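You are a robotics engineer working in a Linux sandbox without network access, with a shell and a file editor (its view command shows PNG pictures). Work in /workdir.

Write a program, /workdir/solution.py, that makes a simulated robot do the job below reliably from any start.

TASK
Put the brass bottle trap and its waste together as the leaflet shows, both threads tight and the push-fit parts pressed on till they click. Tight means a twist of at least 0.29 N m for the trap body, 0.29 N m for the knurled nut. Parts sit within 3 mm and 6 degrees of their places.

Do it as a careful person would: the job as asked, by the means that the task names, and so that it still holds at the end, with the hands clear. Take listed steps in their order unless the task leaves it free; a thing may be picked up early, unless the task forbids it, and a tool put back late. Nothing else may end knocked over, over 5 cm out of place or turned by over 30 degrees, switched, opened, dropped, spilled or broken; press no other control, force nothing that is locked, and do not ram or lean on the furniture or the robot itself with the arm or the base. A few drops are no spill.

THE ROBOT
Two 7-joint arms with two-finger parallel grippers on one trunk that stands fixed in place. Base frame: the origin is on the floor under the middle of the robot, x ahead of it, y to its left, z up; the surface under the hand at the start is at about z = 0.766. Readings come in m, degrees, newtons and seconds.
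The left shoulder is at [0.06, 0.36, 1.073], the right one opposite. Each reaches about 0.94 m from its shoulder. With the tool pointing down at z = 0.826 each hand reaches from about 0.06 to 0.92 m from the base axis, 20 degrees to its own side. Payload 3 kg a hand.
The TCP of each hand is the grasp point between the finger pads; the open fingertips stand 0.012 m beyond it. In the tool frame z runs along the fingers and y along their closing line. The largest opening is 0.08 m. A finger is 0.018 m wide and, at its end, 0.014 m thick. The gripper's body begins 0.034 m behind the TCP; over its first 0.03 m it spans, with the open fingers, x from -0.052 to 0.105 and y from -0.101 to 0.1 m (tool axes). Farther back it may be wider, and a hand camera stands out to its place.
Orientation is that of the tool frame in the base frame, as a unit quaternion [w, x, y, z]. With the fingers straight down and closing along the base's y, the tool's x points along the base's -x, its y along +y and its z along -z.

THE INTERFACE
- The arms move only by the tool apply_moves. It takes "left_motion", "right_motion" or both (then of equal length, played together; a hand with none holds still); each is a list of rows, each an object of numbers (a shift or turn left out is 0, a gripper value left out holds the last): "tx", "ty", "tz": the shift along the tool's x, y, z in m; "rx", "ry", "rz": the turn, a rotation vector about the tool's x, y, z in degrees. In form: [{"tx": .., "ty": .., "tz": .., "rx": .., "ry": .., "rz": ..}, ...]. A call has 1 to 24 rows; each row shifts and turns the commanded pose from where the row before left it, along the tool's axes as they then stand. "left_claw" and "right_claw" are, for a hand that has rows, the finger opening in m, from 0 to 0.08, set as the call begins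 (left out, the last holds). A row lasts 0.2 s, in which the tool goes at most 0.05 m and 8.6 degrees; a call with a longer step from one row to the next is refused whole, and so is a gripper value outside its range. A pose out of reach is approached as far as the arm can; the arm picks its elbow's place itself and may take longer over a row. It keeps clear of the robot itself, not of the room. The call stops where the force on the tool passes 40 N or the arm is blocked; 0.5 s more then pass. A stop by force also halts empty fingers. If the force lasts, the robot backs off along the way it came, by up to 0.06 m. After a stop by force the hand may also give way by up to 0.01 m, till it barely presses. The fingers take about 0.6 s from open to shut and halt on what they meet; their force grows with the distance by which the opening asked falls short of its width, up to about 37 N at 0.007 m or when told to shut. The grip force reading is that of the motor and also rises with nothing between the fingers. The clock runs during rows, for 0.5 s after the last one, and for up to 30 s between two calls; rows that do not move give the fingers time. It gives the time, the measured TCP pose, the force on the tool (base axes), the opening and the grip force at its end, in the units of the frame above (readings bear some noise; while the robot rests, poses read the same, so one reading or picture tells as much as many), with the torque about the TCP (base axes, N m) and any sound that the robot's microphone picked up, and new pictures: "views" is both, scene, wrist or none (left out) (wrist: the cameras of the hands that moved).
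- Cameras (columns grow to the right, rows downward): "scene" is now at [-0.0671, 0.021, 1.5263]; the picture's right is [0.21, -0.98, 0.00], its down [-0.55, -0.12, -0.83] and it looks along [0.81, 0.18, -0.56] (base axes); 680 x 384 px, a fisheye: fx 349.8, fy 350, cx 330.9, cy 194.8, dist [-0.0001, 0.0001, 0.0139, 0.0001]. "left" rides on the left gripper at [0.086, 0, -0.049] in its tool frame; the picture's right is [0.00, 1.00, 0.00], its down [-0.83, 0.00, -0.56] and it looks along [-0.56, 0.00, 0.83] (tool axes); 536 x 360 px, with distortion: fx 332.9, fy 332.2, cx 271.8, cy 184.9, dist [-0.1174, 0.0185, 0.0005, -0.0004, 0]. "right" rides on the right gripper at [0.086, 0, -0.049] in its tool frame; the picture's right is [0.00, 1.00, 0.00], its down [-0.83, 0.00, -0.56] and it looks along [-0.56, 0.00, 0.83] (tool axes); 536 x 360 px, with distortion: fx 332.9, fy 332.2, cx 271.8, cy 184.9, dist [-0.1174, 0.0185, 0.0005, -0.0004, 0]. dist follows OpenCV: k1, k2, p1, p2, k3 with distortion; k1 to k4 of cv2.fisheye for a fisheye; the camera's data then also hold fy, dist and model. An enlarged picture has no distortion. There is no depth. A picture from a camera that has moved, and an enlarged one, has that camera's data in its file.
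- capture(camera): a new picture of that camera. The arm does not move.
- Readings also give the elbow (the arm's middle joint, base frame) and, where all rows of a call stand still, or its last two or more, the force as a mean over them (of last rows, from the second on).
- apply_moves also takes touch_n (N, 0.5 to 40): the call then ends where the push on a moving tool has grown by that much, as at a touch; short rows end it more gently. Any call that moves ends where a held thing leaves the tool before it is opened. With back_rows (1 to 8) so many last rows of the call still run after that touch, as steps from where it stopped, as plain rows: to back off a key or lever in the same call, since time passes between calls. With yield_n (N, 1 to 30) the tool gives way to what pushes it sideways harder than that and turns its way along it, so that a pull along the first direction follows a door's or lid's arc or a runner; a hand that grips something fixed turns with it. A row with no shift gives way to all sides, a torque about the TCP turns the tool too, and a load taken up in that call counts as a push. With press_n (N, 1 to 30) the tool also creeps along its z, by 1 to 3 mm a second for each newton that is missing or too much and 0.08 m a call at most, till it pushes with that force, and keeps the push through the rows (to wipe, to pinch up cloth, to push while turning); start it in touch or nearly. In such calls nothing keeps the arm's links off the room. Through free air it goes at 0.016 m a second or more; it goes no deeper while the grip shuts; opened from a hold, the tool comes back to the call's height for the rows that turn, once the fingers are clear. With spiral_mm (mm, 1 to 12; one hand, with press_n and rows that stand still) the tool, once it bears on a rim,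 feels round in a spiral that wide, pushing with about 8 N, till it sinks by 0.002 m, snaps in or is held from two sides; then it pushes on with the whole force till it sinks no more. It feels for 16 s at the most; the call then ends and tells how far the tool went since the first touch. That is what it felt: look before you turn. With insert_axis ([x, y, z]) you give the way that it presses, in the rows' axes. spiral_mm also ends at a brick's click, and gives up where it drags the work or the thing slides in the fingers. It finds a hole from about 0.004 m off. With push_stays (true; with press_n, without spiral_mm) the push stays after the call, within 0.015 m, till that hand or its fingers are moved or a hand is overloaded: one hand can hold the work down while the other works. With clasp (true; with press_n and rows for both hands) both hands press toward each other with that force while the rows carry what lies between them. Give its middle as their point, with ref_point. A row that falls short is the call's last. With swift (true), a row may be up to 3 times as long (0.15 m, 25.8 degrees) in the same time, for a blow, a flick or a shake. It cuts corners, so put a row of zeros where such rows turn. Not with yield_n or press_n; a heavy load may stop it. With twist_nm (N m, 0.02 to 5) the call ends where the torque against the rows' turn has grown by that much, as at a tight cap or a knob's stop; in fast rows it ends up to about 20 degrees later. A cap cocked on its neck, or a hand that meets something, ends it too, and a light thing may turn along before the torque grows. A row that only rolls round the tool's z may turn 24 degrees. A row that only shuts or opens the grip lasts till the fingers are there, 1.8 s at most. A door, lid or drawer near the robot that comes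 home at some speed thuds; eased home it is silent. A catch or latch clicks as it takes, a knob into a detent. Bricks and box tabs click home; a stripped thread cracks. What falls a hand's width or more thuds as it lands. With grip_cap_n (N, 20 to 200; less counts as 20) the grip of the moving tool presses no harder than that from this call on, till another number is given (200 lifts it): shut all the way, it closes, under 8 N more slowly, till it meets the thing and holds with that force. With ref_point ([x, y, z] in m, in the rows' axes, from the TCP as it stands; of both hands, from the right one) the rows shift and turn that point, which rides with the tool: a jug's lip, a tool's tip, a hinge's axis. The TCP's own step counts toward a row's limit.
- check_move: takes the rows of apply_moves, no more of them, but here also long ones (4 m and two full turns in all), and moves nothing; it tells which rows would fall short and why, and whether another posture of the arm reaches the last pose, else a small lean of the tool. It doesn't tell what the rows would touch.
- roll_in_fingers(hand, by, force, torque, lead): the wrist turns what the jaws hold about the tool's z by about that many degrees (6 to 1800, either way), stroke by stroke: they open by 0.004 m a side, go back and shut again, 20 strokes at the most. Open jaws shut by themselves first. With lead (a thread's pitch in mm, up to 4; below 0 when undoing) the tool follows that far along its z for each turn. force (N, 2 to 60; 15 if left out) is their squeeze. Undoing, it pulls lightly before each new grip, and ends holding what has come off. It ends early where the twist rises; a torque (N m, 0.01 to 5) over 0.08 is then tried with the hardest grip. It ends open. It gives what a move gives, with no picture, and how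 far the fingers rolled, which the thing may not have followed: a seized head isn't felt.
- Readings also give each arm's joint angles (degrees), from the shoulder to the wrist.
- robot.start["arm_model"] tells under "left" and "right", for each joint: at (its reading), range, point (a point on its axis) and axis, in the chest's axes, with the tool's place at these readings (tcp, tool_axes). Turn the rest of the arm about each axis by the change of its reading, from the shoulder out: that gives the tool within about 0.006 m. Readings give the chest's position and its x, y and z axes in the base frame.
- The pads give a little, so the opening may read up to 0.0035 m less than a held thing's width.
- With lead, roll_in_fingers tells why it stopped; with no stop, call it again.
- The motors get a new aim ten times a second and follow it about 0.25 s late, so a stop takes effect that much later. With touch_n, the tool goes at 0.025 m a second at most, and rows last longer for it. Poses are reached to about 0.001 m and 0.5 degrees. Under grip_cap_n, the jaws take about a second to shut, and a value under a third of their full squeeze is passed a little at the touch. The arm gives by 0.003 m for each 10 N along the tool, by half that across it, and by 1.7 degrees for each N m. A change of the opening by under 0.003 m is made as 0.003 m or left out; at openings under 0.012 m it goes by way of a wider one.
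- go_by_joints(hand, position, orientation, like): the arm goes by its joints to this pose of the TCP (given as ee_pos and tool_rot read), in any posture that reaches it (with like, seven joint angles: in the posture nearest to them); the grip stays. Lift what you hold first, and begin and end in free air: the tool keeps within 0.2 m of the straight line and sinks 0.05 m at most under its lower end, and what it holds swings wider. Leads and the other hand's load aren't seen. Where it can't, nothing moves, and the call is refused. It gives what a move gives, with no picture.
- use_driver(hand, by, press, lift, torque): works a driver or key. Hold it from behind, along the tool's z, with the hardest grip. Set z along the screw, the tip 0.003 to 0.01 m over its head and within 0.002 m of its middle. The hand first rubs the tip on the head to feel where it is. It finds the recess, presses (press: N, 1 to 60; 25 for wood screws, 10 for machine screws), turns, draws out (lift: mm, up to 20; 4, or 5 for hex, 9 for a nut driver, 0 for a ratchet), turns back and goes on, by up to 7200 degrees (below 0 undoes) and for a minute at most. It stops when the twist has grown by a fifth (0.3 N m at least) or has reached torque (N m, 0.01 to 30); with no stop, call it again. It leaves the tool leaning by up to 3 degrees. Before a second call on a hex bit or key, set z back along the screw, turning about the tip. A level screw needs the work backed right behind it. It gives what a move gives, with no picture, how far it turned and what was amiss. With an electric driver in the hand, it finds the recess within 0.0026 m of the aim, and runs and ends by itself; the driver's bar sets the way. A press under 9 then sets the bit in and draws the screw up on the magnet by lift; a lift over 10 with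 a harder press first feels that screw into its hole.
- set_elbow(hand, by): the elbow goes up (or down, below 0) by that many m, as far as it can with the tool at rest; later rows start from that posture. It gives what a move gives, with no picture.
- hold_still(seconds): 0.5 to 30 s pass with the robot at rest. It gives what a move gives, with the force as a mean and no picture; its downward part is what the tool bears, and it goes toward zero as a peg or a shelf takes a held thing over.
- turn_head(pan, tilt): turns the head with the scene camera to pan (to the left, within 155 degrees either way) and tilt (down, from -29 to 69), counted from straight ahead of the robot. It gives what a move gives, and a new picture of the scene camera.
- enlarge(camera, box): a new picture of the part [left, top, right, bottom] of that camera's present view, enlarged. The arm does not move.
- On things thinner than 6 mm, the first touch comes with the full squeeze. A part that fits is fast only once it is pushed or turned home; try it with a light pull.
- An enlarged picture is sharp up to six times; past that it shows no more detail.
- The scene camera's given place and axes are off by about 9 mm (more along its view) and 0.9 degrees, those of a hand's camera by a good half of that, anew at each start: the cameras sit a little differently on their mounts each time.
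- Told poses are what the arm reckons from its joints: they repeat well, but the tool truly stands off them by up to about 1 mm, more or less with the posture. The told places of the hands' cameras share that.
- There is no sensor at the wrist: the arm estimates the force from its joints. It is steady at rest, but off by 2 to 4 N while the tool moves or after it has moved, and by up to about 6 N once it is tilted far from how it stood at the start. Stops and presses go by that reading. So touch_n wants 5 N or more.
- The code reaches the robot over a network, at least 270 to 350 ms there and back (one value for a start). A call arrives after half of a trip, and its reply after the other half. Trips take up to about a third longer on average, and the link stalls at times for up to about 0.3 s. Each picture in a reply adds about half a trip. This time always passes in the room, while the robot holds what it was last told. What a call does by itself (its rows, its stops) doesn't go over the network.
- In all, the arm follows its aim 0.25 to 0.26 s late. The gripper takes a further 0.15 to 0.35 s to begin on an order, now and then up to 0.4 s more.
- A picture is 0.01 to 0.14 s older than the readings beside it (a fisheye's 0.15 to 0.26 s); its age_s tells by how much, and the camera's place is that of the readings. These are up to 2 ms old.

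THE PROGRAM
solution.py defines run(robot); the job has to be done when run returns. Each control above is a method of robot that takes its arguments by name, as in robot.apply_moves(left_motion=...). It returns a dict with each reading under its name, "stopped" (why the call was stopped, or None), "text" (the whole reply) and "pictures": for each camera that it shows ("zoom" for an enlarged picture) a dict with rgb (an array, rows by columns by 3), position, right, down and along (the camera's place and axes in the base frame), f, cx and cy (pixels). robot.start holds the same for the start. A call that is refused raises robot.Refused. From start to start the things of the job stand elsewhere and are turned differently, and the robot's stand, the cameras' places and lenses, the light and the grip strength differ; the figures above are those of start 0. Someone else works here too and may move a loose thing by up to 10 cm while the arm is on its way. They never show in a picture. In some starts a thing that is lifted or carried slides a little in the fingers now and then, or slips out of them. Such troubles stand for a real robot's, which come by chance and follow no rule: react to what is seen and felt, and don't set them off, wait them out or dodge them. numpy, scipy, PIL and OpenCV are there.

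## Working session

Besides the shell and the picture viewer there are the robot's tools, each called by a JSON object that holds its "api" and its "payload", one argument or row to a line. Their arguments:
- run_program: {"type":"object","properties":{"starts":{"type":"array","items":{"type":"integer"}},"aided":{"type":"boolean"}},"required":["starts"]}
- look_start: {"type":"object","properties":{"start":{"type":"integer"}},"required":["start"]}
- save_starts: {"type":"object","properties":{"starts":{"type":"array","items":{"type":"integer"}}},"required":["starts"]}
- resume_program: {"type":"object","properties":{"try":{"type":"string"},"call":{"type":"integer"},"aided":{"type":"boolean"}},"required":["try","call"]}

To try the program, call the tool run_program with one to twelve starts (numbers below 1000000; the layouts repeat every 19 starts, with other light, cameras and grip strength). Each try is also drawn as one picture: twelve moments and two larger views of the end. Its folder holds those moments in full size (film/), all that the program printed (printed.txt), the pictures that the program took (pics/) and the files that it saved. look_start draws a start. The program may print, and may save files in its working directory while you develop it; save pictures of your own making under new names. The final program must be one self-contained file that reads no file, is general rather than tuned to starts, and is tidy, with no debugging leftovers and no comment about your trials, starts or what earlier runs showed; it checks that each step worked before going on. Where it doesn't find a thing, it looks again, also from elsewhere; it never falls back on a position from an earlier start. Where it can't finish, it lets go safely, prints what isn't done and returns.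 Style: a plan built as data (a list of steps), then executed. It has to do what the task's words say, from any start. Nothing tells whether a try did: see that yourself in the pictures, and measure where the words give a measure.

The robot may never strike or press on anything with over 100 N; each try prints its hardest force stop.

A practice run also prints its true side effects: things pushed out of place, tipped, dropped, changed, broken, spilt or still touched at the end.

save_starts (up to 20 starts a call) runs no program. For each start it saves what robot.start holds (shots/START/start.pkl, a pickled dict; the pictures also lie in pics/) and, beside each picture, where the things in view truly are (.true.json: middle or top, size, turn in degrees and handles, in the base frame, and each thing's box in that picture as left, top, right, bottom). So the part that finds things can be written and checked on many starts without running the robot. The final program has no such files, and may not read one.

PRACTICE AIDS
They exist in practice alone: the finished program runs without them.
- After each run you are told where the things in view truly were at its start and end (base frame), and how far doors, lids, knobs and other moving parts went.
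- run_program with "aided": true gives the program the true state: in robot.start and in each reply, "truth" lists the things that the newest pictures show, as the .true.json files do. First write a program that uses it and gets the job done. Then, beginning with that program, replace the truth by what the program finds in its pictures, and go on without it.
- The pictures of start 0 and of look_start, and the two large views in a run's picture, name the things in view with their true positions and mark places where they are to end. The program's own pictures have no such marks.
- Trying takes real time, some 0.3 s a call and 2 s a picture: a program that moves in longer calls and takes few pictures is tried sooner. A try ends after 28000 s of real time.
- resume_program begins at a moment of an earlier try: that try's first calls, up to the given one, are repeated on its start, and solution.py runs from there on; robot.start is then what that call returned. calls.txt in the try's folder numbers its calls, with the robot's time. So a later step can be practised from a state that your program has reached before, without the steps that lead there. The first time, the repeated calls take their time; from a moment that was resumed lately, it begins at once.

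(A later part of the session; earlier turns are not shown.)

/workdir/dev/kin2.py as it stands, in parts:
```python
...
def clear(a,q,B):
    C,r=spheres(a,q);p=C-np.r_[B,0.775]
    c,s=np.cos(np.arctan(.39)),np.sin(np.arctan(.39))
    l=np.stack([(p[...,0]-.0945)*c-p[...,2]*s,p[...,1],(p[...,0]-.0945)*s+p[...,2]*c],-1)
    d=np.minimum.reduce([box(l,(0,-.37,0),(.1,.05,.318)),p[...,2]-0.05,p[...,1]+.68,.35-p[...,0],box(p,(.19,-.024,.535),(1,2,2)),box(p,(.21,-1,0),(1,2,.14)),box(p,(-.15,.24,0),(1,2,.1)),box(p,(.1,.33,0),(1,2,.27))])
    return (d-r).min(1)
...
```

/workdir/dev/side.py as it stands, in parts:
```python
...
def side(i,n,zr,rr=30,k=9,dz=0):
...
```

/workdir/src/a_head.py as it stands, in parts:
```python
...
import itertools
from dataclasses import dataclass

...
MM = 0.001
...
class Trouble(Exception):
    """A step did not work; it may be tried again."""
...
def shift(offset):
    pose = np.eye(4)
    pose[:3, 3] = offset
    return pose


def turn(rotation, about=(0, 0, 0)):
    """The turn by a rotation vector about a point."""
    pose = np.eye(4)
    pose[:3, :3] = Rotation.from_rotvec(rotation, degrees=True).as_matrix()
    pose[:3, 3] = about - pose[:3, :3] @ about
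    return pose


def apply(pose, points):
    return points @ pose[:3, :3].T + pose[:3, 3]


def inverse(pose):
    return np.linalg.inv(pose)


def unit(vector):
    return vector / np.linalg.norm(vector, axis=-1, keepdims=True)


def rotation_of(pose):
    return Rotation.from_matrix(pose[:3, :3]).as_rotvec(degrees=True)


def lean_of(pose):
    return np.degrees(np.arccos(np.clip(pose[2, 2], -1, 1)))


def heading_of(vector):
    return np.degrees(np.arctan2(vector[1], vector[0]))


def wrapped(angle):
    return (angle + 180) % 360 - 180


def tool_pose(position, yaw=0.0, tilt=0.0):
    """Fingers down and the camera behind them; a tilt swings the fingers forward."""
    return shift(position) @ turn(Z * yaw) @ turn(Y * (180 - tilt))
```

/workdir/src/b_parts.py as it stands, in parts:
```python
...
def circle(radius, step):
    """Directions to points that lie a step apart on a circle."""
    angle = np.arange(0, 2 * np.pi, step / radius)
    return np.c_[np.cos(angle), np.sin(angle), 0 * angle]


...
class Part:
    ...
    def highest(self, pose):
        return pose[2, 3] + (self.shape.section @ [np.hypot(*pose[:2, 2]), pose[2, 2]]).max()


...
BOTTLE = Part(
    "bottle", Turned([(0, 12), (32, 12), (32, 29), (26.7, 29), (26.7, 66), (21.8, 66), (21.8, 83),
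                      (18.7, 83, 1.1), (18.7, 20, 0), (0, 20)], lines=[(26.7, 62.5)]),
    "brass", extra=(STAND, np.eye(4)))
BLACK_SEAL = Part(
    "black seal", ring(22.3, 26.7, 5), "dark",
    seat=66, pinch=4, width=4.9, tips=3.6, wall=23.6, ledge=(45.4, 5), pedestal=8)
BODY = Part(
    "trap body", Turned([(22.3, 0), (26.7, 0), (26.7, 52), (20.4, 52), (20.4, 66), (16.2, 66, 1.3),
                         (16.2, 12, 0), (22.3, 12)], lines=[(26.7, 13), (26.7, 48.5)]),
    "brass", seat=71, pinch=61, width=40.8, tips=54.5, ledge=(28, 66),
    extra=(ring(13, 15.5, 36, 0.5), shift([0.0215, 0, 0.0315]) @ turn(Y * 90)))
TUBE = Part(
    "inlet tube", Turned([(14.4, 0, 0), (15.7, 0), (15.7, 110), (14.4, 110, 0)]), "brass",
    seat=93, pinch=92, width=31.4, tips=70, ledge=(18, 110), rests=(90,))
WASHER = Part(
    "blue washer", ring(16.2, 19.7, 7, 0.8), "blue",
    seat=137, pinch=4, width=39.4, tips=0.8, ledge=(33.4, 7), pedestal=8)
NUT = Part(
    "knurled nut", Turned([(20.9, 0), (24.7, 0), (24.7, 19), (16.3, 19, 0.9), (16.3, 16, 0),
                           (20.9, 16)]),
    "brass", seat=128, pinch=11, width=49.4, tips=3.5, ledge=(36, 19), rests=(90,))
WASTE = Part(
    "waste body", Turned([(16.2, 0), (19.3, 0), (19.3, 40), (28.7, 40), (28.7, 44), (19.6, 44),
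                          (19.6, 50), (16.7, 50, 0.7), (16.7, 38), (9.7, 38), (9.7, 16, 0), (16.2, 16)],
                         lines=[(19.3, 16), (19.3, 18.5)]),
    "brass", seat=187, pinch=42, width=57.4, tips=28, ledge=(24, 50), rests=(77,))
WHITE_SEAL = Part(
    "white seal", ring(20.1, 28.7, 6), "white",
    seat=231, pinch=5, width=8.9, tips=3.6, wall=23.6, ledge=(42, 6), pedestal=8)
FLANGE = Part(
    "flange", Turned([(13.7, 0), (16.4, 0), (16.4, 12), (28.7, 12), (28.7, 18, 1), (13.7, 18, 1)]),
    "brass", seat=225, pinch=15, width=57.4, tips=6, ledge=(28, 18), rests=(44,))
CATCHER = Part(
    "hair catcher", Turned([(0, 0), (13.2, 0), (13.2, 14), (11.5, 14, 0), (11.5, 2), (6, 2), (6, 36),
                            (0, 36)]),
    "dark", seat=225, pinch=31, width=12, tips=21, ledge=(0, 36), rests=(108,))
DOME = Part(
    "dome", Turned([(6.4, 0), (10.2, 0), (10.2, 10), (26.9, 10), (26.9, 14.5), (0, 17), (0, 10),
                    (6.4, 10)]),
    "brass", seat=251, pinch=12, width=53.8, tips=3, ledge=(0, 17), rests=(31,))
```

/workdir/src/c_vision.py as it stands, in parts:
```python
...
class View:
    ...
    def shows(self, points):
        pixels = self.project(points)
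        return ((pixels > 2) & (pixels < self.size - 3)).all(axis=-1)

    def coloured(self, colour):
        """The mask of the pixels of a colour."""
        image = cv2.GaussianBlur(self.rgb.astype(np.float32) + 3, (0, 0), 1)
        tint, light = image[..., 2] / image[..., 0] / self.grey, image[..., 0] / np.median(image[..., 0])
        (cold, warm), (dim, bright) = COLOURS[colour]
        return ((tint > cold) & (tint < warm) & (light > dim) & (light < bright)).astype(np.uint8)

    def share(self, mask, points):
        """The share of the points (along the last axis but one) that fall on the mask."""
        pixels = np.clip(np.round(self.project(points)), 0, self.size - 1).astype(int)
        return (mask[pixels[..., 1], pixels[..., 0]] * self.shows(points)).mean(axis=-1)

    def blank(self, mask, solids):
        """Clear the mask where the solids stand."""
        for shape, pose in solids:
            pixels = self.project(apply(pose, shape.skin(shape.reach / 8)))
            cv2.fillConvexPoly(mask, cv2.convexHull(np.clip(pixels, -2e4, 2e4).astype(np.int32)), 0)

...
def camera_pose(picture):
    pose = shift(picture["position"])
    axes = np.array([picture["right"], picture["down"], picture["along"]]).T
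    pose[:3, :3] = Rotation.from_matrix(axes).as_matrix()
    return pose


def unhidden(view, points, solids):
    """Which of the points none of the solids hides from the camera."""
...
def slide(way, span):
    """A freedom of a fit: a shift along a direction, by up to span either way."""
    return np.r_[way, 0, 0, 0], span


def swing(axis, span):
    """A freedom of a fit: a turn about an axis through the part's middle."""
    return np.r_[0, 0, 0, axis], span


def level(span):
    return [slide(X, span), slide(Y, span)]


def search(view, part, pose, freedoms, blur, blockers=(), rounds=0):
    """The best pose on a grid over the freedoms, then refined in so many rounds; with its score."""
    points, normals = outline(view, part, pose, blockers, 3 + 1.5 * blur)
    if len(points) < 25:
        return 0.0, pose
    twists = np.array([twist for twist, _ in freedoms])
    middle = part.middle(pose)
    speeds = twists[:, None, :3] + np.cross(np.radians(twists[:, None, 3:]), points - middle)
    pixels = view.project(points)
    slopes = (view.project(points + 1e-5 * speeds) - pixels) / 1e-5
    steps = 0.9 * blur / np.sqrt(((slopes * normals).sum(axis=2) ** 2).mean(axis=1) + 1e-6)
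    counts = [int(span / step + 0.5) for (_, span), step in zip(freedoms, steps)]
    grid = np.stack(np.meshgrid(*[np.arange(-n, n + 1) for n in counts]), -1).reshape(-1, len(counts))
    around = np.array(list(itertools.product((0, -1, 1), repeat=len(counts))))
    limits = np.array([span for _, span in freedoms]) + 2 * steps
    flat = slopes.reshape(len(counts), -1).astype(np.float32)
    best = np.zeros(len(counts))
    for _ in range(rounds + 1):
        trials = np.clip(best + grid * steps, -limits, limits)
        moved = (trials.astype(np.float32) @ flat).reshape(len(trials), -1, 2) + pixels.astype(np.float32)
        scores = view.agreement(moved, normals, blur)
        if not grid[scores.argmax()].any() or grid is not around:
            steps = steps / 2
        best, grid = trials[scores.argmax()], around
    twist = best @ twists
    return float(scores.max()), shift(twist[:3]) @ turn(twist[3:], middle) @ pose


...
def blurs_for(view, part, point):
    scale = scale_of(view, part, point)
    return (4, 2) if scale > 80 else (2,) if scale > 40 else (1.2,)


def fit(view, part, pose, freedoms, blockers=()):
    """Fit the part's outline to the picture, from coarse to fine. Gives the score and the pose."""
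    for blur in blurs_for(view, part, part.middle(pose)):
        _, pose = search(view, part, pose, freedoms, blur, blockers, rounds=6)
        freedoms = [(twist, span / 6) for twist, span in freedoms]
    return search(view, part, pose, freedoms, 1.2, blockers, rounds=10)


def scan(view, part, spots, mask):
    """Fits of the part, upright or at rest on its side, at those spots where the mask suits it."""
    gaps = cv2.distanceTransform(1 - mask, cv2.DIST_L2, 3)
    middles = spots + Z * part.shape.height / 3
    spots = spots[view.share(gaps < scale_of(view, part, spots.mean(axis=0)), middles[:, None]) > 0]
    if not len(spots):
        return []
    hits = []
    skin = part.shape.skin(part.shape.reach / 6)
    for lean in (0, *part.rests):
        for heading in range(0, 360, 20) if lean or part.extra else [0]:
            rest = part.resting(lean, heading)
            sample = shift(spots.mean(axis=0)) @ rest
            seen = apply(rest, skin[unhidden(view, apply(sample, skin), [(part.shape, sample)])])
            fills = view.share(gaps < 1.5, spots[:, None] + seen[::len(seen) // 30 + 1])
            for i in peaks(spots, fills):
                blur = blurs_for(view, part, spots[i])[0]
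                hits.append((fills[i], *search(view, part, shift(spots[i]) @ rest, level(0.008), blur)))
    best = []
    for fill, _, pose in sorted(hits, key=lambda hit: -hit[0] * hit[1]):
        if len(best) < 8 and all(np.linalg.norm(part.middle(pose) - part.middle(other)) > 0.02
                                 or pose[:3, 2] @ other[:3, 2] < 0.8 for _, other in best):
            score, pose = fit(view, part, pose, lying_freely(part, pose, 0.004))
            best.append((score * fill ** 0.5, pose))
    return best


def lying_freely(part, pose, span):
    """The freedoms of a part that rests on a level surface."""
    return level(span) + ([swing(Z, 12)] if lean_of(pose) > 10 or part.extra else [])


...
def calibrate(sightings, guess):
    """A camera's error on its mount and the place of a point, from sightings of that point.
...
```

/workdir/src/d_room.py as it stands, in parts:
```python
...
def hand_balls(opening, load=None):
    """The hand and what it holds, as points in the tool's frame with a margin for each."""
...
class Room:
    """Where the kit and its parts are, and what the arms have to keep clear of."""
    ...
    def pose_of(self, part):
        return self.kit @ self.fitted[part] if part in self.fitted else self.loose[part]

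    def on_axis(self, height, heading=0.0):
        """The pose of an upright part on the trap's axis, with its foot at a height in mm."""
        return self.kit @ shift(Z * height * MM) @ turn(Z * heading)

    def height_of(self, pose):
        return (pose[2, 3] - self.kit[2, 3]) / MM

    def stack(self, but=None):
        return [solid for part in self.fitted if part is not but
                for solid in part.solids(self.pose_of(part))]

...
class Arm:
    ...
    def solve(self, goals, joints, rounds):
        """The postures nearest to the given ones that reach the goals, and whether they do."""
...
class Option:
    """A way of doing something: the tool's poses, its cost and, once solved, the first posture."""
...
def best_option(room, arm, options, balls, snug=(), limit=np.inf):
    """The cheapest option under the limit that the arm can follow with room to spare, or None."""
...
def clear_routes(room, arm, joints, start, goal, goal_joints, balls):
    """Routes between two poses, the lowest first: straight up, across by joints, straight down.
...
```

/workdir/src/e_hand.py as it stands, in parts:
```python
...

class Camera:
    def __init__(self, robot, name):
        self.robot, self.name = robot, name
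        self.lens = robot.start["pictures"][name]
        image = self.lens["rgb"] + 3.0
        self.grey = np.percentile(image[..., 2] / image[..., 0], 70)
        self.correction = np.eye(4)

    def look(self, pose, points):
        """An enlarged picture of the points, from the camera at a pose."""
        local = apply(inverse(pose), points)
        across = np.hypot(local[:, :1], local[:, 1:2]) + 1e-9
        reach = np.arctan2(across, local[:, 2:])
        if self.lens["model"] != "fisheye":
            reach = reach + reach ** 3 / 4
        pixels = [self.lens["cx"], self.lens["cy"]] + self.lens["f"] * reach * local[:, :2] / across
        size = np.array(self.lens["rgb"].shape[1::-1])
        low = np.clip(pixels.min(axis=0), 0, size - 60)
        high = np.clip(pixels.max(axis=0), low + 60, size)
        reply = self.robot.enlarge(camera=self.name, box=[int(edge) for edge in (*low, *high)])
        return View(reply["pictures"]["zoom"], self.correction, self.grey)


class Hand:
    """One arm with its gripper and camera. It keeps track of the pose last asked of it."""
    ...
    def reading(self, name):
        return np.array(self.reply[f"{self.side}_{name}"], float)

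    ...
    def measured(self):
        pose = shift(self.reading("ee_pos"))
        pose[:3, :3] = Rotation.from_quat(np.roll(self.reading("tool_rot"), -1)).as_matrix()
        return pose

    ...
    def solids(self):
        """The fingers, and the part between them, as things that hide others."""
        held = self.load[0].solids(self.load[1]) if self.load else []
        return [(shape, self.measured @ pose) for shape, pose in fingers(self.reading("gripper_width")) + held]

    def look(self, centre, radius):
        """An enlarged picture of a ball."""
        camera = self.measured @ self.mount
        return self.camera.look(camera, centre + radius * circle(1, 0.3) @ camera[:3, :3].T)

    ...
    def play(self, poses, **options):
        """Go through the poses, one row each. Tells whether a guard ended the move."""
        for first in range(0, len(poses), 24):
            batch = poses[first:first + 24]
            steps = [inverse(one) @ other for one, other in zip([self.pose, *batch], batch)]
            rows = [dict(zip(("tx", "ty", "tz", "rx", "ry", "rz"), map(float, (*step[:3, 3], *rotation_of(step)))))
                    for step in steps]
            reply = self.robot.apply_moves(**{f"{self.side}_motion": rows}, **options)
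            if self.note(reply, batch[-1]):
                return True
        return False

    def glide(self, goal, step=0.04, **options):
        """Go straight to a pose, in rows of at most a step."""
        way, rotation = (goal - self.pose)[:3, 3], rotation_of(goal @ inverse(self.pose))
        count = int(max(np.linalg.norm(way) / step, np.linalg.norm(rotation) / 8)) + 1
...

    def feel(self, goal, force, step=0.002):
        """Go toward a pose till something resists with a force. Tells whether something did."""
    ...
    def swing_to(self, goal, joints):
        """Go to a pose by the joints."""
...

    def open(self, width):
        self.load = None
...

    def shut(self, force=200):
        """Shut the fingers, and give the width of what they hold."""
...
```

```bash
cd /workdir; python3 - <<'E'
s=open('src/c_vision.py').read()
s=s.replace('''def scan(view''','''def better(likely, possible):
    """Of two fits the likely one, unless the other is clearly better."""
    return possible if possible[0] > likely[0] + 0.06 else likely


def scan(view''')
s=s.replace('''def swing(axis, span):
    """A freedom of a fit: a turn about an axis through the part's middle."""
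    return np.r_[0, 0, 0, axis], span
''','''def swing(axis, span, lever=np.zeros(3)):
    """A freedom of a fit: a turn about an axis, from which a lever leads to the part's middle."""
    return np.r_[np.cross(np.radians(axis), lever), axis], span
''')
s=s.replace('''def search(view''','''def leaning(span):
    return [swing(X, span), swing(Y, span)]


def search(view''')
open('src/c_vision.py','w').write(s)
s=open('src/e_hand.py').read()
s=s.replace('''            rows = [dict(zip(("tx", "ty", "tz", "rx", "ry", "rz"), map(float, (*step[:3, 3], *rotation_of(step)))))
                    for step in steps]
''','''            rows = [dict(zip(ROW, np.r_[step[:3, 3], rotation_of(step)].round(7).tolist())) for step in steps]
''').replace('''class Camera:
''','''ROW = "tx", "ty", "tz", "rx", "ry", "rz"


class Camera:
''')
open('src/e_hand.py','w').write(s)
s=open('src/b_parts.py').read()
s=s.replace("tips=3.6","tips=2.8")
open('src/b_parts.py','w').write(s)
E
cat > src/f_job.py <<'E'
# ---------------------------------------------------------------- the work

GOOD_FIT = 0.48
HEAD_POSES = (0, 48), (25, 45), (-25, 45), (0, 32), (0, 62)
# Views of the bottle that tell a hand camera's error: yaw, shift toward the robot, height.
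CALIBRATION_VIEWS = (0, 0.05, 0.215), (-60, 0, 0.165), (60, 0, 0.165), (0, 0, 0.12)
YAWS = range(-180, 180, 15)


class Bench:
    """Getting about and finding things."""

    def __init__(self, robot):
        self.robot = robot
        self.hands = [Hand(robot, side) for side in ("left", "right")]
        self.hand = self.hands[0]
        self.head = Camera(robot, "scene")
        self.head_pose = None
        self.room = None
        self.misses = []

    def choose(self, options, opening, snug=(), hands=None):
        """Make the hand that is best for one of the options the working one; give that option."""
        best = None
        for hand in hands or sorted(self.hands, key=lambda hand: hand is not self.hand):
            limit = best.cost - 0.4 if best else np.inf
            option = best_option(self.room, hand.arm, options, hand_balls(opening), snug, limit)
            if option:
                best, chosen = option, hand
        if best is None:
            raise Trouble("neither hand can get there")
        self.hand = chosen
        return best

    def cross(self, hand, goal, joints):
        """Take a hand to a pose by a clear route, if there is one."""
        balls = hand_balls(hand.reading("gripper_width"), hand.load)
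        for up, over, posture in clear_routes(self.room, hand.arm, hand.joints, hand.pose, goal, joints, balls)[:4]:
            if not np.allclose(up, hand.pose):
                hand.glide(up)
            try:
                hand.swing_to(over, posture)
            except self.robot.Refused:
                continue
            if not np.allclose(over, goal):
                hand.glide(goal)
            return True
        return False

    def park(self, hand):
        if np.linalg.norm((hand.pose - hand.rest)[:3, 3]) < 0.01:
            return
        if self.room is None:
            hand.glide(hand.rest)
            return
        joints = hand.arm.solve(hand.rest[None], hand.arm.seeds[1:2], 40)[0][0]
        for way in (-hand.pose[:3, 2], Z, -self.room.kit[:3, 0]):
            if self.cross(hand, hand.rest, joints):
                return
            hand.glide(shift(0.05 * way) @ hand.pose, touch_n=12)
        raise Trouble(f"the {hand.side} hand finds no way back")

    def park_both(self):
        for hand in self.hands:
            self.park(hand)

    def travel(self, option):
        """Take the working hand to the beginning of an option, with the other one out of the way."""
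        self.park(self.hands[self.hand is self.hands[0]])
        if not self.cross(self.hand, option.path[0], option.joints):
            self.park(self.hand)
            if not self.cross(self.hand, option.path[0], option.joints):
                raise Trouble("there is no clear way")

    def look_down_on(self, point, radius, height=0.08, yaw=0):
        """A picture of a point from a hand that goes over it."""
        options = [Option(abs(wrapped(turned - yaw)) / 90 + abs(tilt) / 30,
                          [tool_pose(point, turned, tilt) @ shift(-Z * height)])
                   for turned in YAWS for tilt in (0, 20, -20)]
        self.travel(self.choose(options, 0.08))
        return self.hand.look(point, radius)

    def find_kit(self):
        """Find the bottle in its stand with the head camera."""
        self.park_both()
        spots = np.mgrid[0.25:1.0:0.006, -0.7:0.7:0.006, 0:1].reshape(3, -1).T
        spots[:, 2] = COUNTER_HEIGHT - COUNTER.high[2]
        for pan, tilt in HEAD_POSES:
            self.turn_head(pan, tilt)
            view = self.head.look(self.head_pose, apply(self.head_pose, circle(1, 0.3) * 0.48 + Z))
            score, pose = max(scan(view, BOTTLE, spots, view.coloured("brass")),
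                              key=lambda hit: hit[0], default=(0, None))
            if score > 0.4:
                self.room = Room(shift(pose[:3, 3]) @ turn(Z * ((heading_of(pose[:3, 0]) + 45) % 90 - 45)))
                return
        raise Trouble("the bottle is nowhere to be seen")

    def turn_head(self, pan, tilt):
        reply = self.robot.turn_head(pan=float(pan), tilt=float(tilt))
        self.head_pose = camera_pose(reply["pictures"]["scene"])

    def measure_kit(self):
        """Measure the bottle's place and each hand camera's error; the height comes from a touch."""
        for hand in self.hands[::-1]:
            views = [self.view_bottle(hand, *where) for where in CALIBRATION_VIEWS]
            for span in (0.02, 0.004):
                self.calibrate_from(hand, views, span)
        lift = self.touch_bottle()
        self.room.kit = shift(Z * lift) @ self.room.kit
        for hand in self.hands:
            hand.camera.correction = shift(hand.mount[:3, :3].T @ Z * -lift) @ hand.camera.correction

    def view_bottle(self, hand, yaw, back, height):
        room = self.room
        inward = unit(apply(inverse(room.kit), hand.arm.points[0]) * [1, 1, 0])
        options = [Option(abs(turned) / 60 + pull / 0.04,
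                          [room.kit @ tool_pose(Z * height - X * back + inward * pull, yaw + turned)])
                   for turned in (0, 20, -20) for pull in (0, 0.02, 0.04, 0.06)]
        self.travel(self.choose(options, 0.08, hands=[hand]))
        view = hand.look(BOTTLE.middle(room.kit), 0.065 + back)
        if back:
            score, room.kit = fit(view, BOTTLE, room.kit, level(back))
            if score < 0.3:
                raise Trouble("the hand camera does not see the bottle")
        return view

    def calibrate_from(self, hand, views, span):
        room, sightings, headings = self.room, [], []
        middle = BOTTLE.middle(room.kit)
        for view in views:
            view.camera = view.told @ hand.camera.correction
            freedoms = level(span) + [slide(unit(middle - view.eye), 0.7 * span), swing(Z, 2)]
            _, pose = fit(view, BOTTLE, room.kit, freedoms)
            sightings.append((view.told, apply(inverse(view.camera), BOTTLE.middle(pose))))
            headings.append(heading_of(pose[:3, 0]))
        correction, point, miss = calibrate(sightings, middle)
        if miss > span:
            raise Trouble("the views of the bottle disagree")
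        hand.camera.correction = shift(hand.mount[:3, :3].T @ Z * (point - middle)[2]) @ correction
        room.kit = shift([*point[:2], room.kit[2, 3]]) @ turn(Z * np.median(headings))

    def touch_bottle(self):
        """Feel the bottle's rim with the fingertips; tell how much higher it is than thought."""
        rim = BOTTLE.shape.height + FINGERTIP
        options = [Option(abs(yaw) / 90, [self.room.kit @ tool_pose(Z * (rim + 0.02), yaw)]) for yaw in YAWS]
        self.travel(self.choose(options, 0.03))
        self.hand.open(0.03)
        above = self.hand.pose
        touched = self.hand.feel(shift(-Z * 0.045) @ above, 6)
        height = self.hand.measured[2, 3] - 0.4 * MM
        self.hand.glide(above)
        if not touched:
            raise Trouble("the bottle's rim was not felt")
        return height - rim - self.room.kit[2, 3]

    def find_parts(self):
        self.survey([self.overview()], LOOSE_PARTS)

    def overview(self):
        """The head camera's picture of the work place, set right by the bottle in it."""
        self.park_both()
        spots = self.room.spots()
        way = spots.mean(axis=0) - self.head_pose[:3, 3]
        self.turn_head(heading_of(way), 90 - np.degrees(np.arccos(-unit(way)[2])))
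        view = self.head.look(self.head_pose, spots[::7])
        score, pose = fit(view, BOTTLE, self.room.kit, level(0.05), self.room.stack(but=BOTTLE))
        if score > 0.35:
            view.camera = shift((self.room.kit - pose)[:3, 3]) @ view.camera
        return view

    def survey(self, views, parts):
        """Note where the parts are: the best fits go first, and no two share a place in a picture."""
        room, hits, spots = self.room, [], self.room.spots()
        free = {view: np.ones(view.rgb.shape[:2], np.uint8) for view in views}
        for view in views:
            view.blank(free[view], [(part.shape, room.pose_of(part)) for part in room.fitted])
            for part in parts:
                room.loose.pop(part, None)
                mask = view.coloured(part.colour) * free[view]
                for score, pose in scan(view, part, spots + Z * part.pedestal * MM, mask):
                    misses = sum(other is part and np.linalg.norm(point - part.middle(pose)) < 0.02
                                 for other, point in self.misses)
                    hits.append((score - 0.15 * misses, part, pose, view))
        for score, part, pose, view in sorted(hits, key=lambda hit: -hit[0]):
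            skin = apply(pose, part.shape.skin(0.005))
            if score > 0.33 and part not in room.loose and view.share(free[view], skin) > 0.5:
                room.loose[part] = pose
                for other in views:
                    other.blank(free[other], part.solids(pose))

    def find(self, part):
        """Look for a part with the head camera and, failing that, with the hands all round."""
        alike = [other for other in LOOSE_PARTS if other.colour == part.colour and other not in self.room.fitted]
        views = [self.overview()]
        self.survey(views, alike)
        for x, y, yaw in (0.05, -0.08, 70), (0.05, 0.1, -70), (0, -0.26, 0), (-0.2, -0.2, 0), (-0.2, 0.15, 0):
            if part in self.room.loose:
                return
            known = dict(self.room.loose)
            view = self.look_down_on(apply(self.room.kit, np.array([x, y, 0])), 0.3, 0.28, yaw)
            self.survey([view], [part])
            self.room.loose.update(known)
        if part not in self.room.loose:
            raise Trouble("it is nowhere to be seen")

    def examine(self, part):
        """Fit a loose part anew in a close picture; forget its place if it is not there."""
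        room, hand = self.room, self.hand
        guess = room.loose.pop(part)
        view = hand.look(part.middle(guess), part.shape.reach + 0.025 + 0.02 * bool(part.extra))
        blockers = hand.solids() + room.stack()
        hit = fit(view, part, guess, lying_freely(part, guess, 0.02), blockers)
        if hit[0] < GOOD_FIT + 0.07:
            spots = room.spots() + Z * part.pedestal * MM
            spots = spots[np.linalg.norm((spots - part.middle(guess))[:, :2], axis=1) < 0.04]
            for _, pose in scan(view, part, spots, view.coloured(part.colour))[:4]:
                hit = better(hit, fit(view, part, pose, lying_freely(part, pose, 0.004), blockers))
        depth = slide(unit(part.middle(hit[1]) - view.eye), 0.014)
        score, pose = better(hit, fit(view, part, hit[1], level(0.003) + [depth] + leaning(8), blockers))
        if score < GOOD_FIT:
            self.misses.append((part, part.middle(guess)))
            return None
        room.loose[part] = pose
        return pose

    def locate_trap(self, view, part):
        """Set the trap's axis by a fitted part in a close picture. Tells whether it was seen."""
        room = self.room
        pose = room.pose_of(part)
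        score, seen = fit(view, part, pose, level(0.006), self.hand.solids() + room.stack(but=part))
        if score > 0.4:
            room.kit = shift((seen - pose)[:3, 3]) @ room.kit
        return score > 0.4


E
cat > src/g_fit.py <<'E'
def grip_on(part, pose, ground, yaw, tilt):
    """The tool's pose in the part's frame for a grip, or None if the pads would not get hold."""
    dip = FINGERTIP * np.cos(np.radians(tilt)) + 0.009 * abs(np.sin(np.radians(tilt)))
    grip = tool_pose(Z * max(part.pinch * MM, part.tips * MM + dip), yaw, tilt) @ shift(-Y * part.wall * MM)
    down = -(pose @ grip)[2, 2]
    if down < 0.5:
        return None
    tips = apply(pose @ grip, np.array([[-0.009, 0, FINGERTIP], [0.009, 0, FINGERTIP]]))
    grip = grip @ shift(-Z * max(0, ground + 1.2 * MM - tips[:, 2].min()) / down)
    contact = apply(inverse(grip), Z * part.pinch * MM)
    return grip if abs(contact[0]) < 0.007 and contact[2] < 0.011 else None


class Fitter(Bench):
    """Putting the parts on the trap."""

    def __init__(self, robot):
        super().__init__(robot)
        self.origin = None
        self.failed_grips = []

    def put_on(self, step):
        part, room = step.part, self.room
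        if part not in room.loose and part not in room.fitted and self.origin is not None:
            self.inspect(step)
        if part not in room.fitted:
            self.take(step)
            self.insert(step)
        self.settle(step)
        self.origin, self.failed_grips = None, []

    def placings(self, step, held):
        """The ways to bring a held part down on the trap."""
        headings = YAWS if step.heading is None else [step.heading]
        return [Option(0, [self.room.on_axis(height, heading) @ inverse(held)
                           for height in (step.mouth + 35, step.mouth + 3, step.release)])
                for heading in headings]

    def plan_grip(self, step):
        """Choose the hand and the grip with which the part can be both taken and put on."""
        part, room = step.part, self.room
        pose = room.loose[part]
        ground = room.ground(part.middle(pose))[2]
        best, limit = None, np.inf
        for tilt in (0,) if part.wall else (0, 15, -15, 30, -30, 45, -45, 60, -60, 68, -68, 78, -78, 90, -90):
            grips = [grip_on(part, pose, ground, yaw, tilt) for yaw in YAWS]
            tools = [pose @ grip for grip in grips if grip is not None]
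            options = [Option((tilt / 45) ** 2 / 2 + ((180 - lean_of(tool)) / 40) ** 2 + 20 * tool[2, 1] ** 2
                              + sum(abs(tool[:3, 1] @ other[:3, 1]) > 0.85 for other in self.failed_grips),
                              [tool @ shift(-Z * 0.08), tool @ shift(-Z * 0.03), tool, shift(Z * 0.04) @ tool])
                       for tool in tools]
            for hand in sorted(self.hands, key=lambda hand: hand is not self.hand):
                extra = 0 if hand is self.hand else 0.2
                taking = best_option(room, hand.arm, options, hand_balls(opening_for(part, 14)),
                                     (part, *room.fitted) if ground + 0.03 < pose[2, 3] else (part,), limit - extra)
                if taking is None:
                    continue
                grip = inverse(pose) @ taking.path[2]
                placing = best_option(room, hand.arm, self.placings(replace(step, heading=None), inverse(grip)),
                                      hand_balls(opening_for(part, 10)), room.fitted, limit - extra - taking.cost)
                if placing:
                    best, limit = (hand, taking, grip), taking.cost + placing.cost + extra
        if best is None:
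            raise Trouble("there is no way to grip it")
        self.hand = best[0]
        return best[1:]

    def close_in(self, step):
        """Bring the open hand up to the part, looking at it from afar and from near. Gives the grip."""
        part, room = step.part, self.room
        for _ in range(6):
            if part not in room.loose:
                self.find(part)
            taking, grip = self.plan_grip(step)
            self.travel(taking)
            hand, pose = self.hand, room.loose[part]
            hand.open(opening_for(part, 14))
            seen = self.examine(part)
            if seen is None or not agree(part, pose, seen, 0.015):
                continue
            pose, tool = seen, seen @ grip
            hand.glide(tool @ shift(-Z * (0.026 + max(0, part.highest(pose) - tool[2, 3]))))
            seen = self.examine(part)
            if seen is not None and agree(part, pose, seen, 0.004):
                return grip
            hand.glide(tool @ shift(-Z * 0.08))
        raise Trouble("it is never where it was seen")

    def take(self, step):
        part, room = step.part, self.room
        grip = self.close_in(step)
        hand, tool = self.hand, room.loose[part] @ grip
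        self.failed_grips.append(tool)
        near = tool @ shift(-Z * np.linalg.norm((hand.pose - tool)[:3, 3]))
        hand.glide(near)
        hand.feel(tool, 7, 0.004)
        if np.linalg.norm((hand.measured - tool)[:3, 3]) > 0.003:
            hand.glide(near)
            raise Trouble("the fingers met something on their way down")
        width = hand.shut(20 if part.wall else 200) / MM
        if not part.width - 3.8 < width < part.width + 2:
            hand.open(opening_for(part, 14))
            hand.glide(near)
            raise Trouble(f"the fingers shut to {width:.1f} mm")
        self.origin = room.loose.pop(part)
        hand.load = part, inverse(grip)
        hand.glide(shift(Z * 0.03) @ hand.pose, 0.015)

    def line_up(self, step):
        """Hold the part over the trap, and measure both. Gives its pose at height 0 on the axis."""
        part, room, hand = step.part, self.room, self.hand
        for _ in range(3):
            held = hand.load[1]
            self.travel(self.choose(self.placings(step, held), opening_for(part, 10), room.fitted, [hand]))
            tool, mouth = hand.measured, room.on_axis(step.mouth)[:3, 3]
            pose = tool @ held
            view = hand.look((part.middle(pose) + mouth) / 2, part.shape.reach + 0.035)
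            lever, blockers = part.middle(pose) - tool[:3, 3], hand.solids()[:6]
            likely = level(0.003) + [swing(tool[:3, axis], 3, lever) for axis in (0, 1)]
            possible = [slide(np.cross(Z, tool[:3, 1]), 0.008), slide(Z, 0.01), swing(tool[:3, 1], 20, lever)]
            hit = fit(view, part, pose, likely, blockers)
            slid = fit(view, part, pose, possible, blockers)[1]
            score, seen = better(hit, fit(view, part, slid, likely + [slide(Z, 0.002)], blockers))
            if score > 0.35:
                hand.load = part, inverse(tool) @ seen
            if not self.locate_trap(view, step.onto):
                raise Trouble(f"the {step.onto.name} is not seen under it")
            if lean_of(hand.pose @ hand.load[1]) < 6:
                return heading_of(apply(inverse(room.kit) @ hand.pose @ hand.load[1], np.array([X, -X])).T @ [1, -1])
        raise Trouble("it keeps shifting in the fingers")

    def insert(self, step):
        """Lower the held part onto the trap and let go of it."""
        part, room, hand = step.part, self.room, self.hand
        for attempt in range(3):
            heading = self.line_up(step)
            held = hand.load[1]
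            over, down = (room.on_axis(height, heading) @ inverse(held)
                          for height in (step.mouth + 3, step.release - 3))
            hand.glide(over, 0.015)
            hand.feel(down, 6 if part.wall else 8, 0.001 if part.wall else 0.002)
            if attempt and not part.wall and room.height_of(hand.measured @ held) > step.mouth - 2.5:
                hand.play([hand.pose] * 3, press_n=10, spiral_mm=3, insert_axis=(hand.pose[:3, :3].T @ -Z).tolist())
                down = shift(Z * (down - hand.pose)[2, 3]) @ hand.pose
                hand.feel(down, 8)
            if part.wall or room.height_of(hand.measured @ held) < step.mouth - 2.5:
                break
            hand.glide(over)
        else:
            raise Trouble("it does not go on")
        if step.click:
            hand.sounds.clear()
            hand.glide(shift(-Z * 0.006) @ down, MM, touch_n=18)
        hand.open(opening_for(part, 9))
        room.fitted[part] = shift(Z * step.rest * MM) @ turn(Z * heading)
        hand.glide(hand.pose @ shift(-Z * 0.06), 0.02)

    def inspect(self, step):
        """Look at a part on the trap from above, and note how it sits. Gives its pose, or None."""
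        part, room = step.part, self.room
        seat = room.kit @ room.fitted[part] if part in room.fitted else room.on_axis(step.rest)
        top = apply(seat, Z * part.shape.height)
        centre, radius = (part.middle(seat) + top) / 2, part.shape.reach + 0.03
        camera = self.hand.measured @ self.hand.mount
        way = apply(inverse(camera), centre)
        if unit(way)[2] > 0.9 and way[2] < 0.23 and camera[2, 3] > top[2] + 0.03:
            view = self.hand.look(centre, radius)
        else:
            view = self.look_down_on(room.on_axis(max(step.mouth, room.height_of(shift(top))))[:3, 3], radius + 0.02)
        room.fitted[part] = inverse(room.kit) @ seat
        self.locate_trap(view, step.onto)
        seat = room.kit @ room.fitted.pop(part)
        blockers = self.hand.solids() + room.stack()
        turning = [swing(Z, 12)] if part.extra else []
        hit = fit(view, part, seat, [slide(Z, 0.0015)] + level(0.0005) + turning, blockers)
        starts = [shift(Z * rise * MM) @ seat @ turn(lean, part.shape.centre)
                  for rise in np.arange(3, step.mouth - step.rest + 8, 8)
                  for lean in (0 * X, *(20 * circle(1, 0.8)))]
        blur = blurs_for(view, part, centre)[0]
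        rough = [search(view, part, pose, [slide(Z, 0.004)] + leaning(8), blur, blockers) for pose in starts]
        for _, pose in sorted(rough, key=lambda hit: -hit[0])[:3]:
            hit = better(hit, fit(view, part, pose, [slide(Z, 0.002)] + level(0.002) + leaning(5), blockers))
        score, pose = hit
        skin = apply(pose, part.shape.skin(0.004))
        skin = skin[view.shows(skin) & unhidden(view, skin, part.solids(pose) + blockers)]
        if score < 0.4 or view.share(view.coloured(part.colour), skin) < 0.4:
            return None
        room.fitted[part] = shift(Z * step.rest * MM) @ turn(Z * heading_of((inverse(room.kit) @ pose)[:3, 0]))
        return pose

    def settle(self, step):
        """Check that the part sits in its place and has clicked; press it down till it has."""
        part, room = step.part, self.room
        for presses in range(4):
            pose = self.inspect(step)
            if pose is None:
                raise Trouble("it is not seen on the trap")
            seated = abs(room.height_of(pose) - step.rest) < 2 and lean_of(pose) < 3.5
            clicked = any("snap" in sound or "click" in sound for hand in self.hands for sound in hand.sounds)
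            if seated and (clicked or not step.click or presses):
                return
            if presses < 3:
                self.press(step, pose, presses)
        del room.fitted[part]
        room.loose[part] = pose
        raise Trouble("it does not go down to its seat")

    def press(self, step, pose, presses):
        """Press a part on the trap down with the fingertips, one of them on its higher side."""
        part, room = step.part, self.room
        opening, ledge = part.ledge[0] * MM, step.rest + part.ledge[1]
        top = max(ledge, room.height_of(shift(Z * part.highest(pose)))) + 6
        high_side = heading_of(room.kit[:3, :3].T @ pose[:3, 2]) + 90 * presses
        options = []
        for yaw, tilt in itertools.product(YAWS, (0, 15, -15, -62, -75)):
            tool = tool_pose(0 * Z, yaw, tilt) @ shift([-0.009 * np.sign(tilt), 0, -FINGERTIP])
            above, down = room.on_axis(top) @ tool, room.on_axis(ledge + 1) @ tool
            options.append(Option((tilt / 20) ** 2 ** 0.5 + 2 * abs(np.cos(np.radians(yaw - high_side))),
                                  [above @ shift(-Z * 0.04), above, down]))
        option = self.choose(options, opening, room.fitted)
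        self.travel(option)
        hand, kit = self.hand, room.kit
        hand.open(opening)
        self.locate_trap(hand.look(part.middle(pose), part.shape.reach + 0.03), step.onto)
        away, above, down = (room.kit @ inverse(kit) @ tool for tool in option.path)
        hand.glide(above, 0.02)
        hand.glide(shift(-Z * 0.014) @ down, MM, touch_n=31 if step.click else 12)
        hand.glide(above, 0.02)
        hand.glide(away @ shift(-Z * 0.02))

    def recover(self):
        """After trouble: put down what is held where it came from, and clear the hand."""
        hand = self.hand
        if hand.load:
            part, held = hand.load
            tool = self.origin @ inverse(held)
            options = [Option(0, [shift(Z * 0.04) @ tool, shift(Z * 0.002) @ tool])]
            self.travel(self.choose(options, opening_for(part, 9), hands=[hand]))
            hand.feel(shift(-Z * 0.003) @ tool, 7)
            hand.open(opening_for(part, 9))
            self.room.loose[part] = self.origin
            hand.glide(hand.pose @ shift(-Z * 0.06))


def opening_for(part, play):
    return min(0.08, (part.width + play) * MM)


def agree(part, one, other, distance):
    return np.linalg.norm(part.middle(one) - part.middle(other)) < distance and one[:3, 2] @ other[:3, 2] > 0.98


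E
cat > src/h_screw.py <<'E'
PITCH = 2.0
TURNS = 3
TIGHT = 0.47


class Plumber(Fitter):
    """Screwing the threaded parts tight."""

    def __init__(self, robot):
        super().__init__(robot)
        self.turned = {}

    def screw_tight(self, step):
        part, room = step.part, self.room
        self.turned.setdefault(part, 0.0)
        tool, span = self.take_up_strokes(step)
        hand, roll = self.hand, lean_of(tool) > 179

        def at(angle, turned):
            """The tool at an angle along its stroke, when the part has been turned so far."""
            height = part.seat + PITCH * max(0, TURNS - turned / 360)
            return room.on_axis(height, -angle) @ tool

        def sweep(first, last, per_row, driving, **guard):
            angles = np.linspace(first, last, int(abs(last - first) / per_row) + 2)[1:]
            return hand.play([at(angle, self.turned[part] + driving * (angle - first)) for angle in angles], **guard)

        angle, twist = 0.0, 0.0
        for _ in range(60):
            if angle > span - 12:
                sweep(angle, 0, 22 if roll else 8.4, False)
                angle = 0.0
            if abs(hand.shut() / MM - part.width + 1) > 3:
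                hand.open(opening_for(part, 10))
                raise Trouble("the fingers do not get hold of it")
            free = 360 * TURNS - 25 - self.turned[part]
            before = hand.measured
            if twist > 0.22:
                stopped = sweep(angle, angle + 1.5 + (TIGHT + 0.05 - twist) / 0.035, 2, True)
            elif free > 5:
                stopped = sweep(angle, min(span, angle + free), 12 if roll else 8.4, True, twist_nm=0.5)
            else:
                stopped = sweep(angle, span, 2.5, True, twist_nm=0.45)
            gained = -rotation_of(hand.measured @ inverse(before))[2]
            angle, self.turned[part] = angle + gained, self.turned[part] + gained
            if stopped or free <= 5 or twist > 0.22:
                twist = self.let_go_and_weigh(part)
            hand.open(opening_for(part, 10))
            if twist >= TIGHT:
                break
            if self.turned[part] > 360 * (TURNS + 2):
                break
        hand.glide(hand.pose @ shift(-Z * 0.06), 0.02)
        self.check_thread(step, twist)

    def let_go_and_weigh(self, part):
        """The twist that the fingers hold: the drop in the torque as they open."""
        hand = self.hand
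        hand.play([hand.pose] * 3)
        held = hand.reading("moment")[2]
        hand.open(opening_for(part, 10))
        hand.play([hand.pose] * 3)
        return held - hand.reading("moment")[2]

    def take_up_strokes(self, step):
        """Bring a hand round the part, at the beginning of the longest stroke that it can make.

        Gives the tool's pose there in the frame of the part, and the stroke's angle.
        """
        part, room = step.part, self.room
        options = []
        for span, tilt, yaw in itertools.product(step.strokes, step.tilts, YAWS):
            tool = tool_pose(Z * step.grip * MM, yaw, tilt)
            tool = shift(-0.004 * tool[:3, 2] * [1, 1, 0]) @ tool
            arc = [room.on_axis(part.seat, -angle) @ tool for angle in np.linspace(0, span, 7)]
            options.append(Option(250 / span + abs(tilt - step.tilts[0]) / 30, [arc[0] @ shift(-Z * 0.05), *arc]))
        option = self.choose(options, opening_for(part, 10), room.fitted)
        self.travel(option)
        tool = inverse(room.on_axis(part.seat)) @ option.path[1]
        span = 6 * -rotation_of(option.path[2] @ inverse(option.path[1]))[2]
        self.hand.open(opening_for(part, 10))
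        height = part.seat + PITCH * max(0, TURNS - self.turned[part] / 360)
        room.fitted[part] = shift(Z * (height * MM - room.fitted[part][2, 3])) @ room.fitted[part]
        self.locate_trap(self.hand.look(part.middle(room.pose_of(part)), part.shape.reach + 0.03), part)
        if self.hand.feel(room.on_axis(height) @ tool, 8, 0.005):
            self.hand.glide(option.path[0])
            raise Trouble("the fingers met something on their way in")
        return tool, span

    def check_thread(self, step, twist):
        part, room = step.part, self.room
        room.fitted[part] = shift(Z * part.seat * MM) @ turn(Z * (step.heading or 0))
        pose = self.inspect(PutOn(part, step.onto, part.seat + 8, part.seat, part.seat))
        if part not in room.fitted:
            room.fitted[part] = shift(Z * part.seat * MM) @ turn(Z * (step.heading or 0))
        if twist < TIGHT:
            raise Trouble(f"the twist is only {twist:.2f} N m")
        if pose is None or abs(room.height_of(pose) - part.seat) > 2:
            raise Trouble("it is not screwed home")


E
cat > src/i_plan.py <<'E'
# ---------------------------------------------------------------- the plan

@dataclass
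class Prepare:
    words: str
    action: str

    def do(self, plumber):
        getattr(plumber, self.action)()


@dataclass
class PutOn:
    """Put a part on the trap. The heights are those of its foot over the board, in mm."""
    part: Part
    onto: Part
    mouth: float            # where it first meets the trap if it is off the axis
    release: float          # how far it is carried down
    rest: float             # where it comes to rest
    click: bool = False
    heading: float = None

    @property
    def words(self):
        return f"put the {self.part.name} on the {self.onto.name}" + " till it clicks" * self.click

    def do(self, plumber):
        plumber.put_on(self)


@dataclass
class Screw:
    """Screw a part tight, gripped so many mm over its foot, with one of the tilts and strokes."""
    part: Part
    onto: Part
    grip: float
    tilts: tuple
    strokes: tuple
    heading: float = None

    @property
    def words(self):
        return f"screw the {self.part.name} tight"

    def do(self, plumber):
        plumber.screw_tight(self)


PLAN = [
    Prepare("find the bottle", "find_kit"),
    Prepare("measure the bottle's place", "measure_kit"),
    Prepare("find the parts", "find_parts"),
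    PutOn(BLACK_SEAL, BOTTLE, mouth=83, release=81.5, rest=66),
    PutOn(BODY, BOTTLE, mouth=83, release=77, rest=77, heading=-80),
    Screw(BODY, BOTTLE, grip=66.5, tilts=(0,), strokes=(180, 140, 100), heading=-90),
    PutOn(TUBE, BODY, mouth=137, release=93, rest=93),
    PutOn(WASHER, TUBE, mouth=203, release=166, rest=137),
    PutOn(NUT, TUBE, mouth=187, release=164, rest=134),
    Screw(NUT, BODY, grip=13, tilts=(-62, -72, -82), strokes=(100, 80, 60)),
    PutOn(WASTE, TUBE, mouth=203, release=187, rest=187, click=True),
    PutOn(WHITE_SEAL, WASTE, mouth=237, release=235.5, rest=231),
    PutOn(FLANGE, WASTE, mouth=237, release=225, rest=225, click=True),
    PutOn(CATCHER, FLANGE, mouth=243, release=225, rest=225),
    PutOn(DOME, CATCHER, mouth=261, release=251, rest=251, click=True),
    Prepare("take the hands clear", "park_both"),
]
LOOSE_PARTS = [step.part for step in PLAN if isinstance(step, PutOn)]
TRIES = 5


def attempt(plumber, step):
    """Do a step, again if need be. Tells whether it worked."""
    for _ in range(TRIES):
        try:
            step.do(plumber)
            return True
        except (Trouble, plumber.robot.Refused) as trouble:
            print(f"Trying to {step.words}: {trouble}")
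        try:
            plumber.recover()
        except (Trouble, plumber.robot.Refused) as trouble:
            print(f"Putting it back: {trouble}")
    return False


def run(robot):
    plumber = Plumber(robot)
    for index, step in enumerate(PLAN):
        if not attempt(plumber, step):
            attempt(plumber, PLAN[-1])
            print("Not done:", "; ".join(step.words for step in PLAN[index:-1] or [step]))
            return
    print("The trap is put together.")
E
sed -i 's/^from dataclasses import dataclass/from dataclasses import dataclass, replace/' src/a_head.py
cat > src/build.sh <<'E'
#!/bin/bash
# build.sh [dev files...] -> /workdir/solution.py
cd /workdir; cat src/[a-i]_*.py > solution.py
for f in "$@"; do echo >> solution.py; cat dev/$f >> solution.py; done
python3 -m py_compile solution.py && wc -l solution.py
E
chmod +x src/build.sh; src/build.sh; python3 -m pyflakes solution.py 2>&1 | head
```

```text
1540 solution.py
python3.13: No module named pyflakes
```

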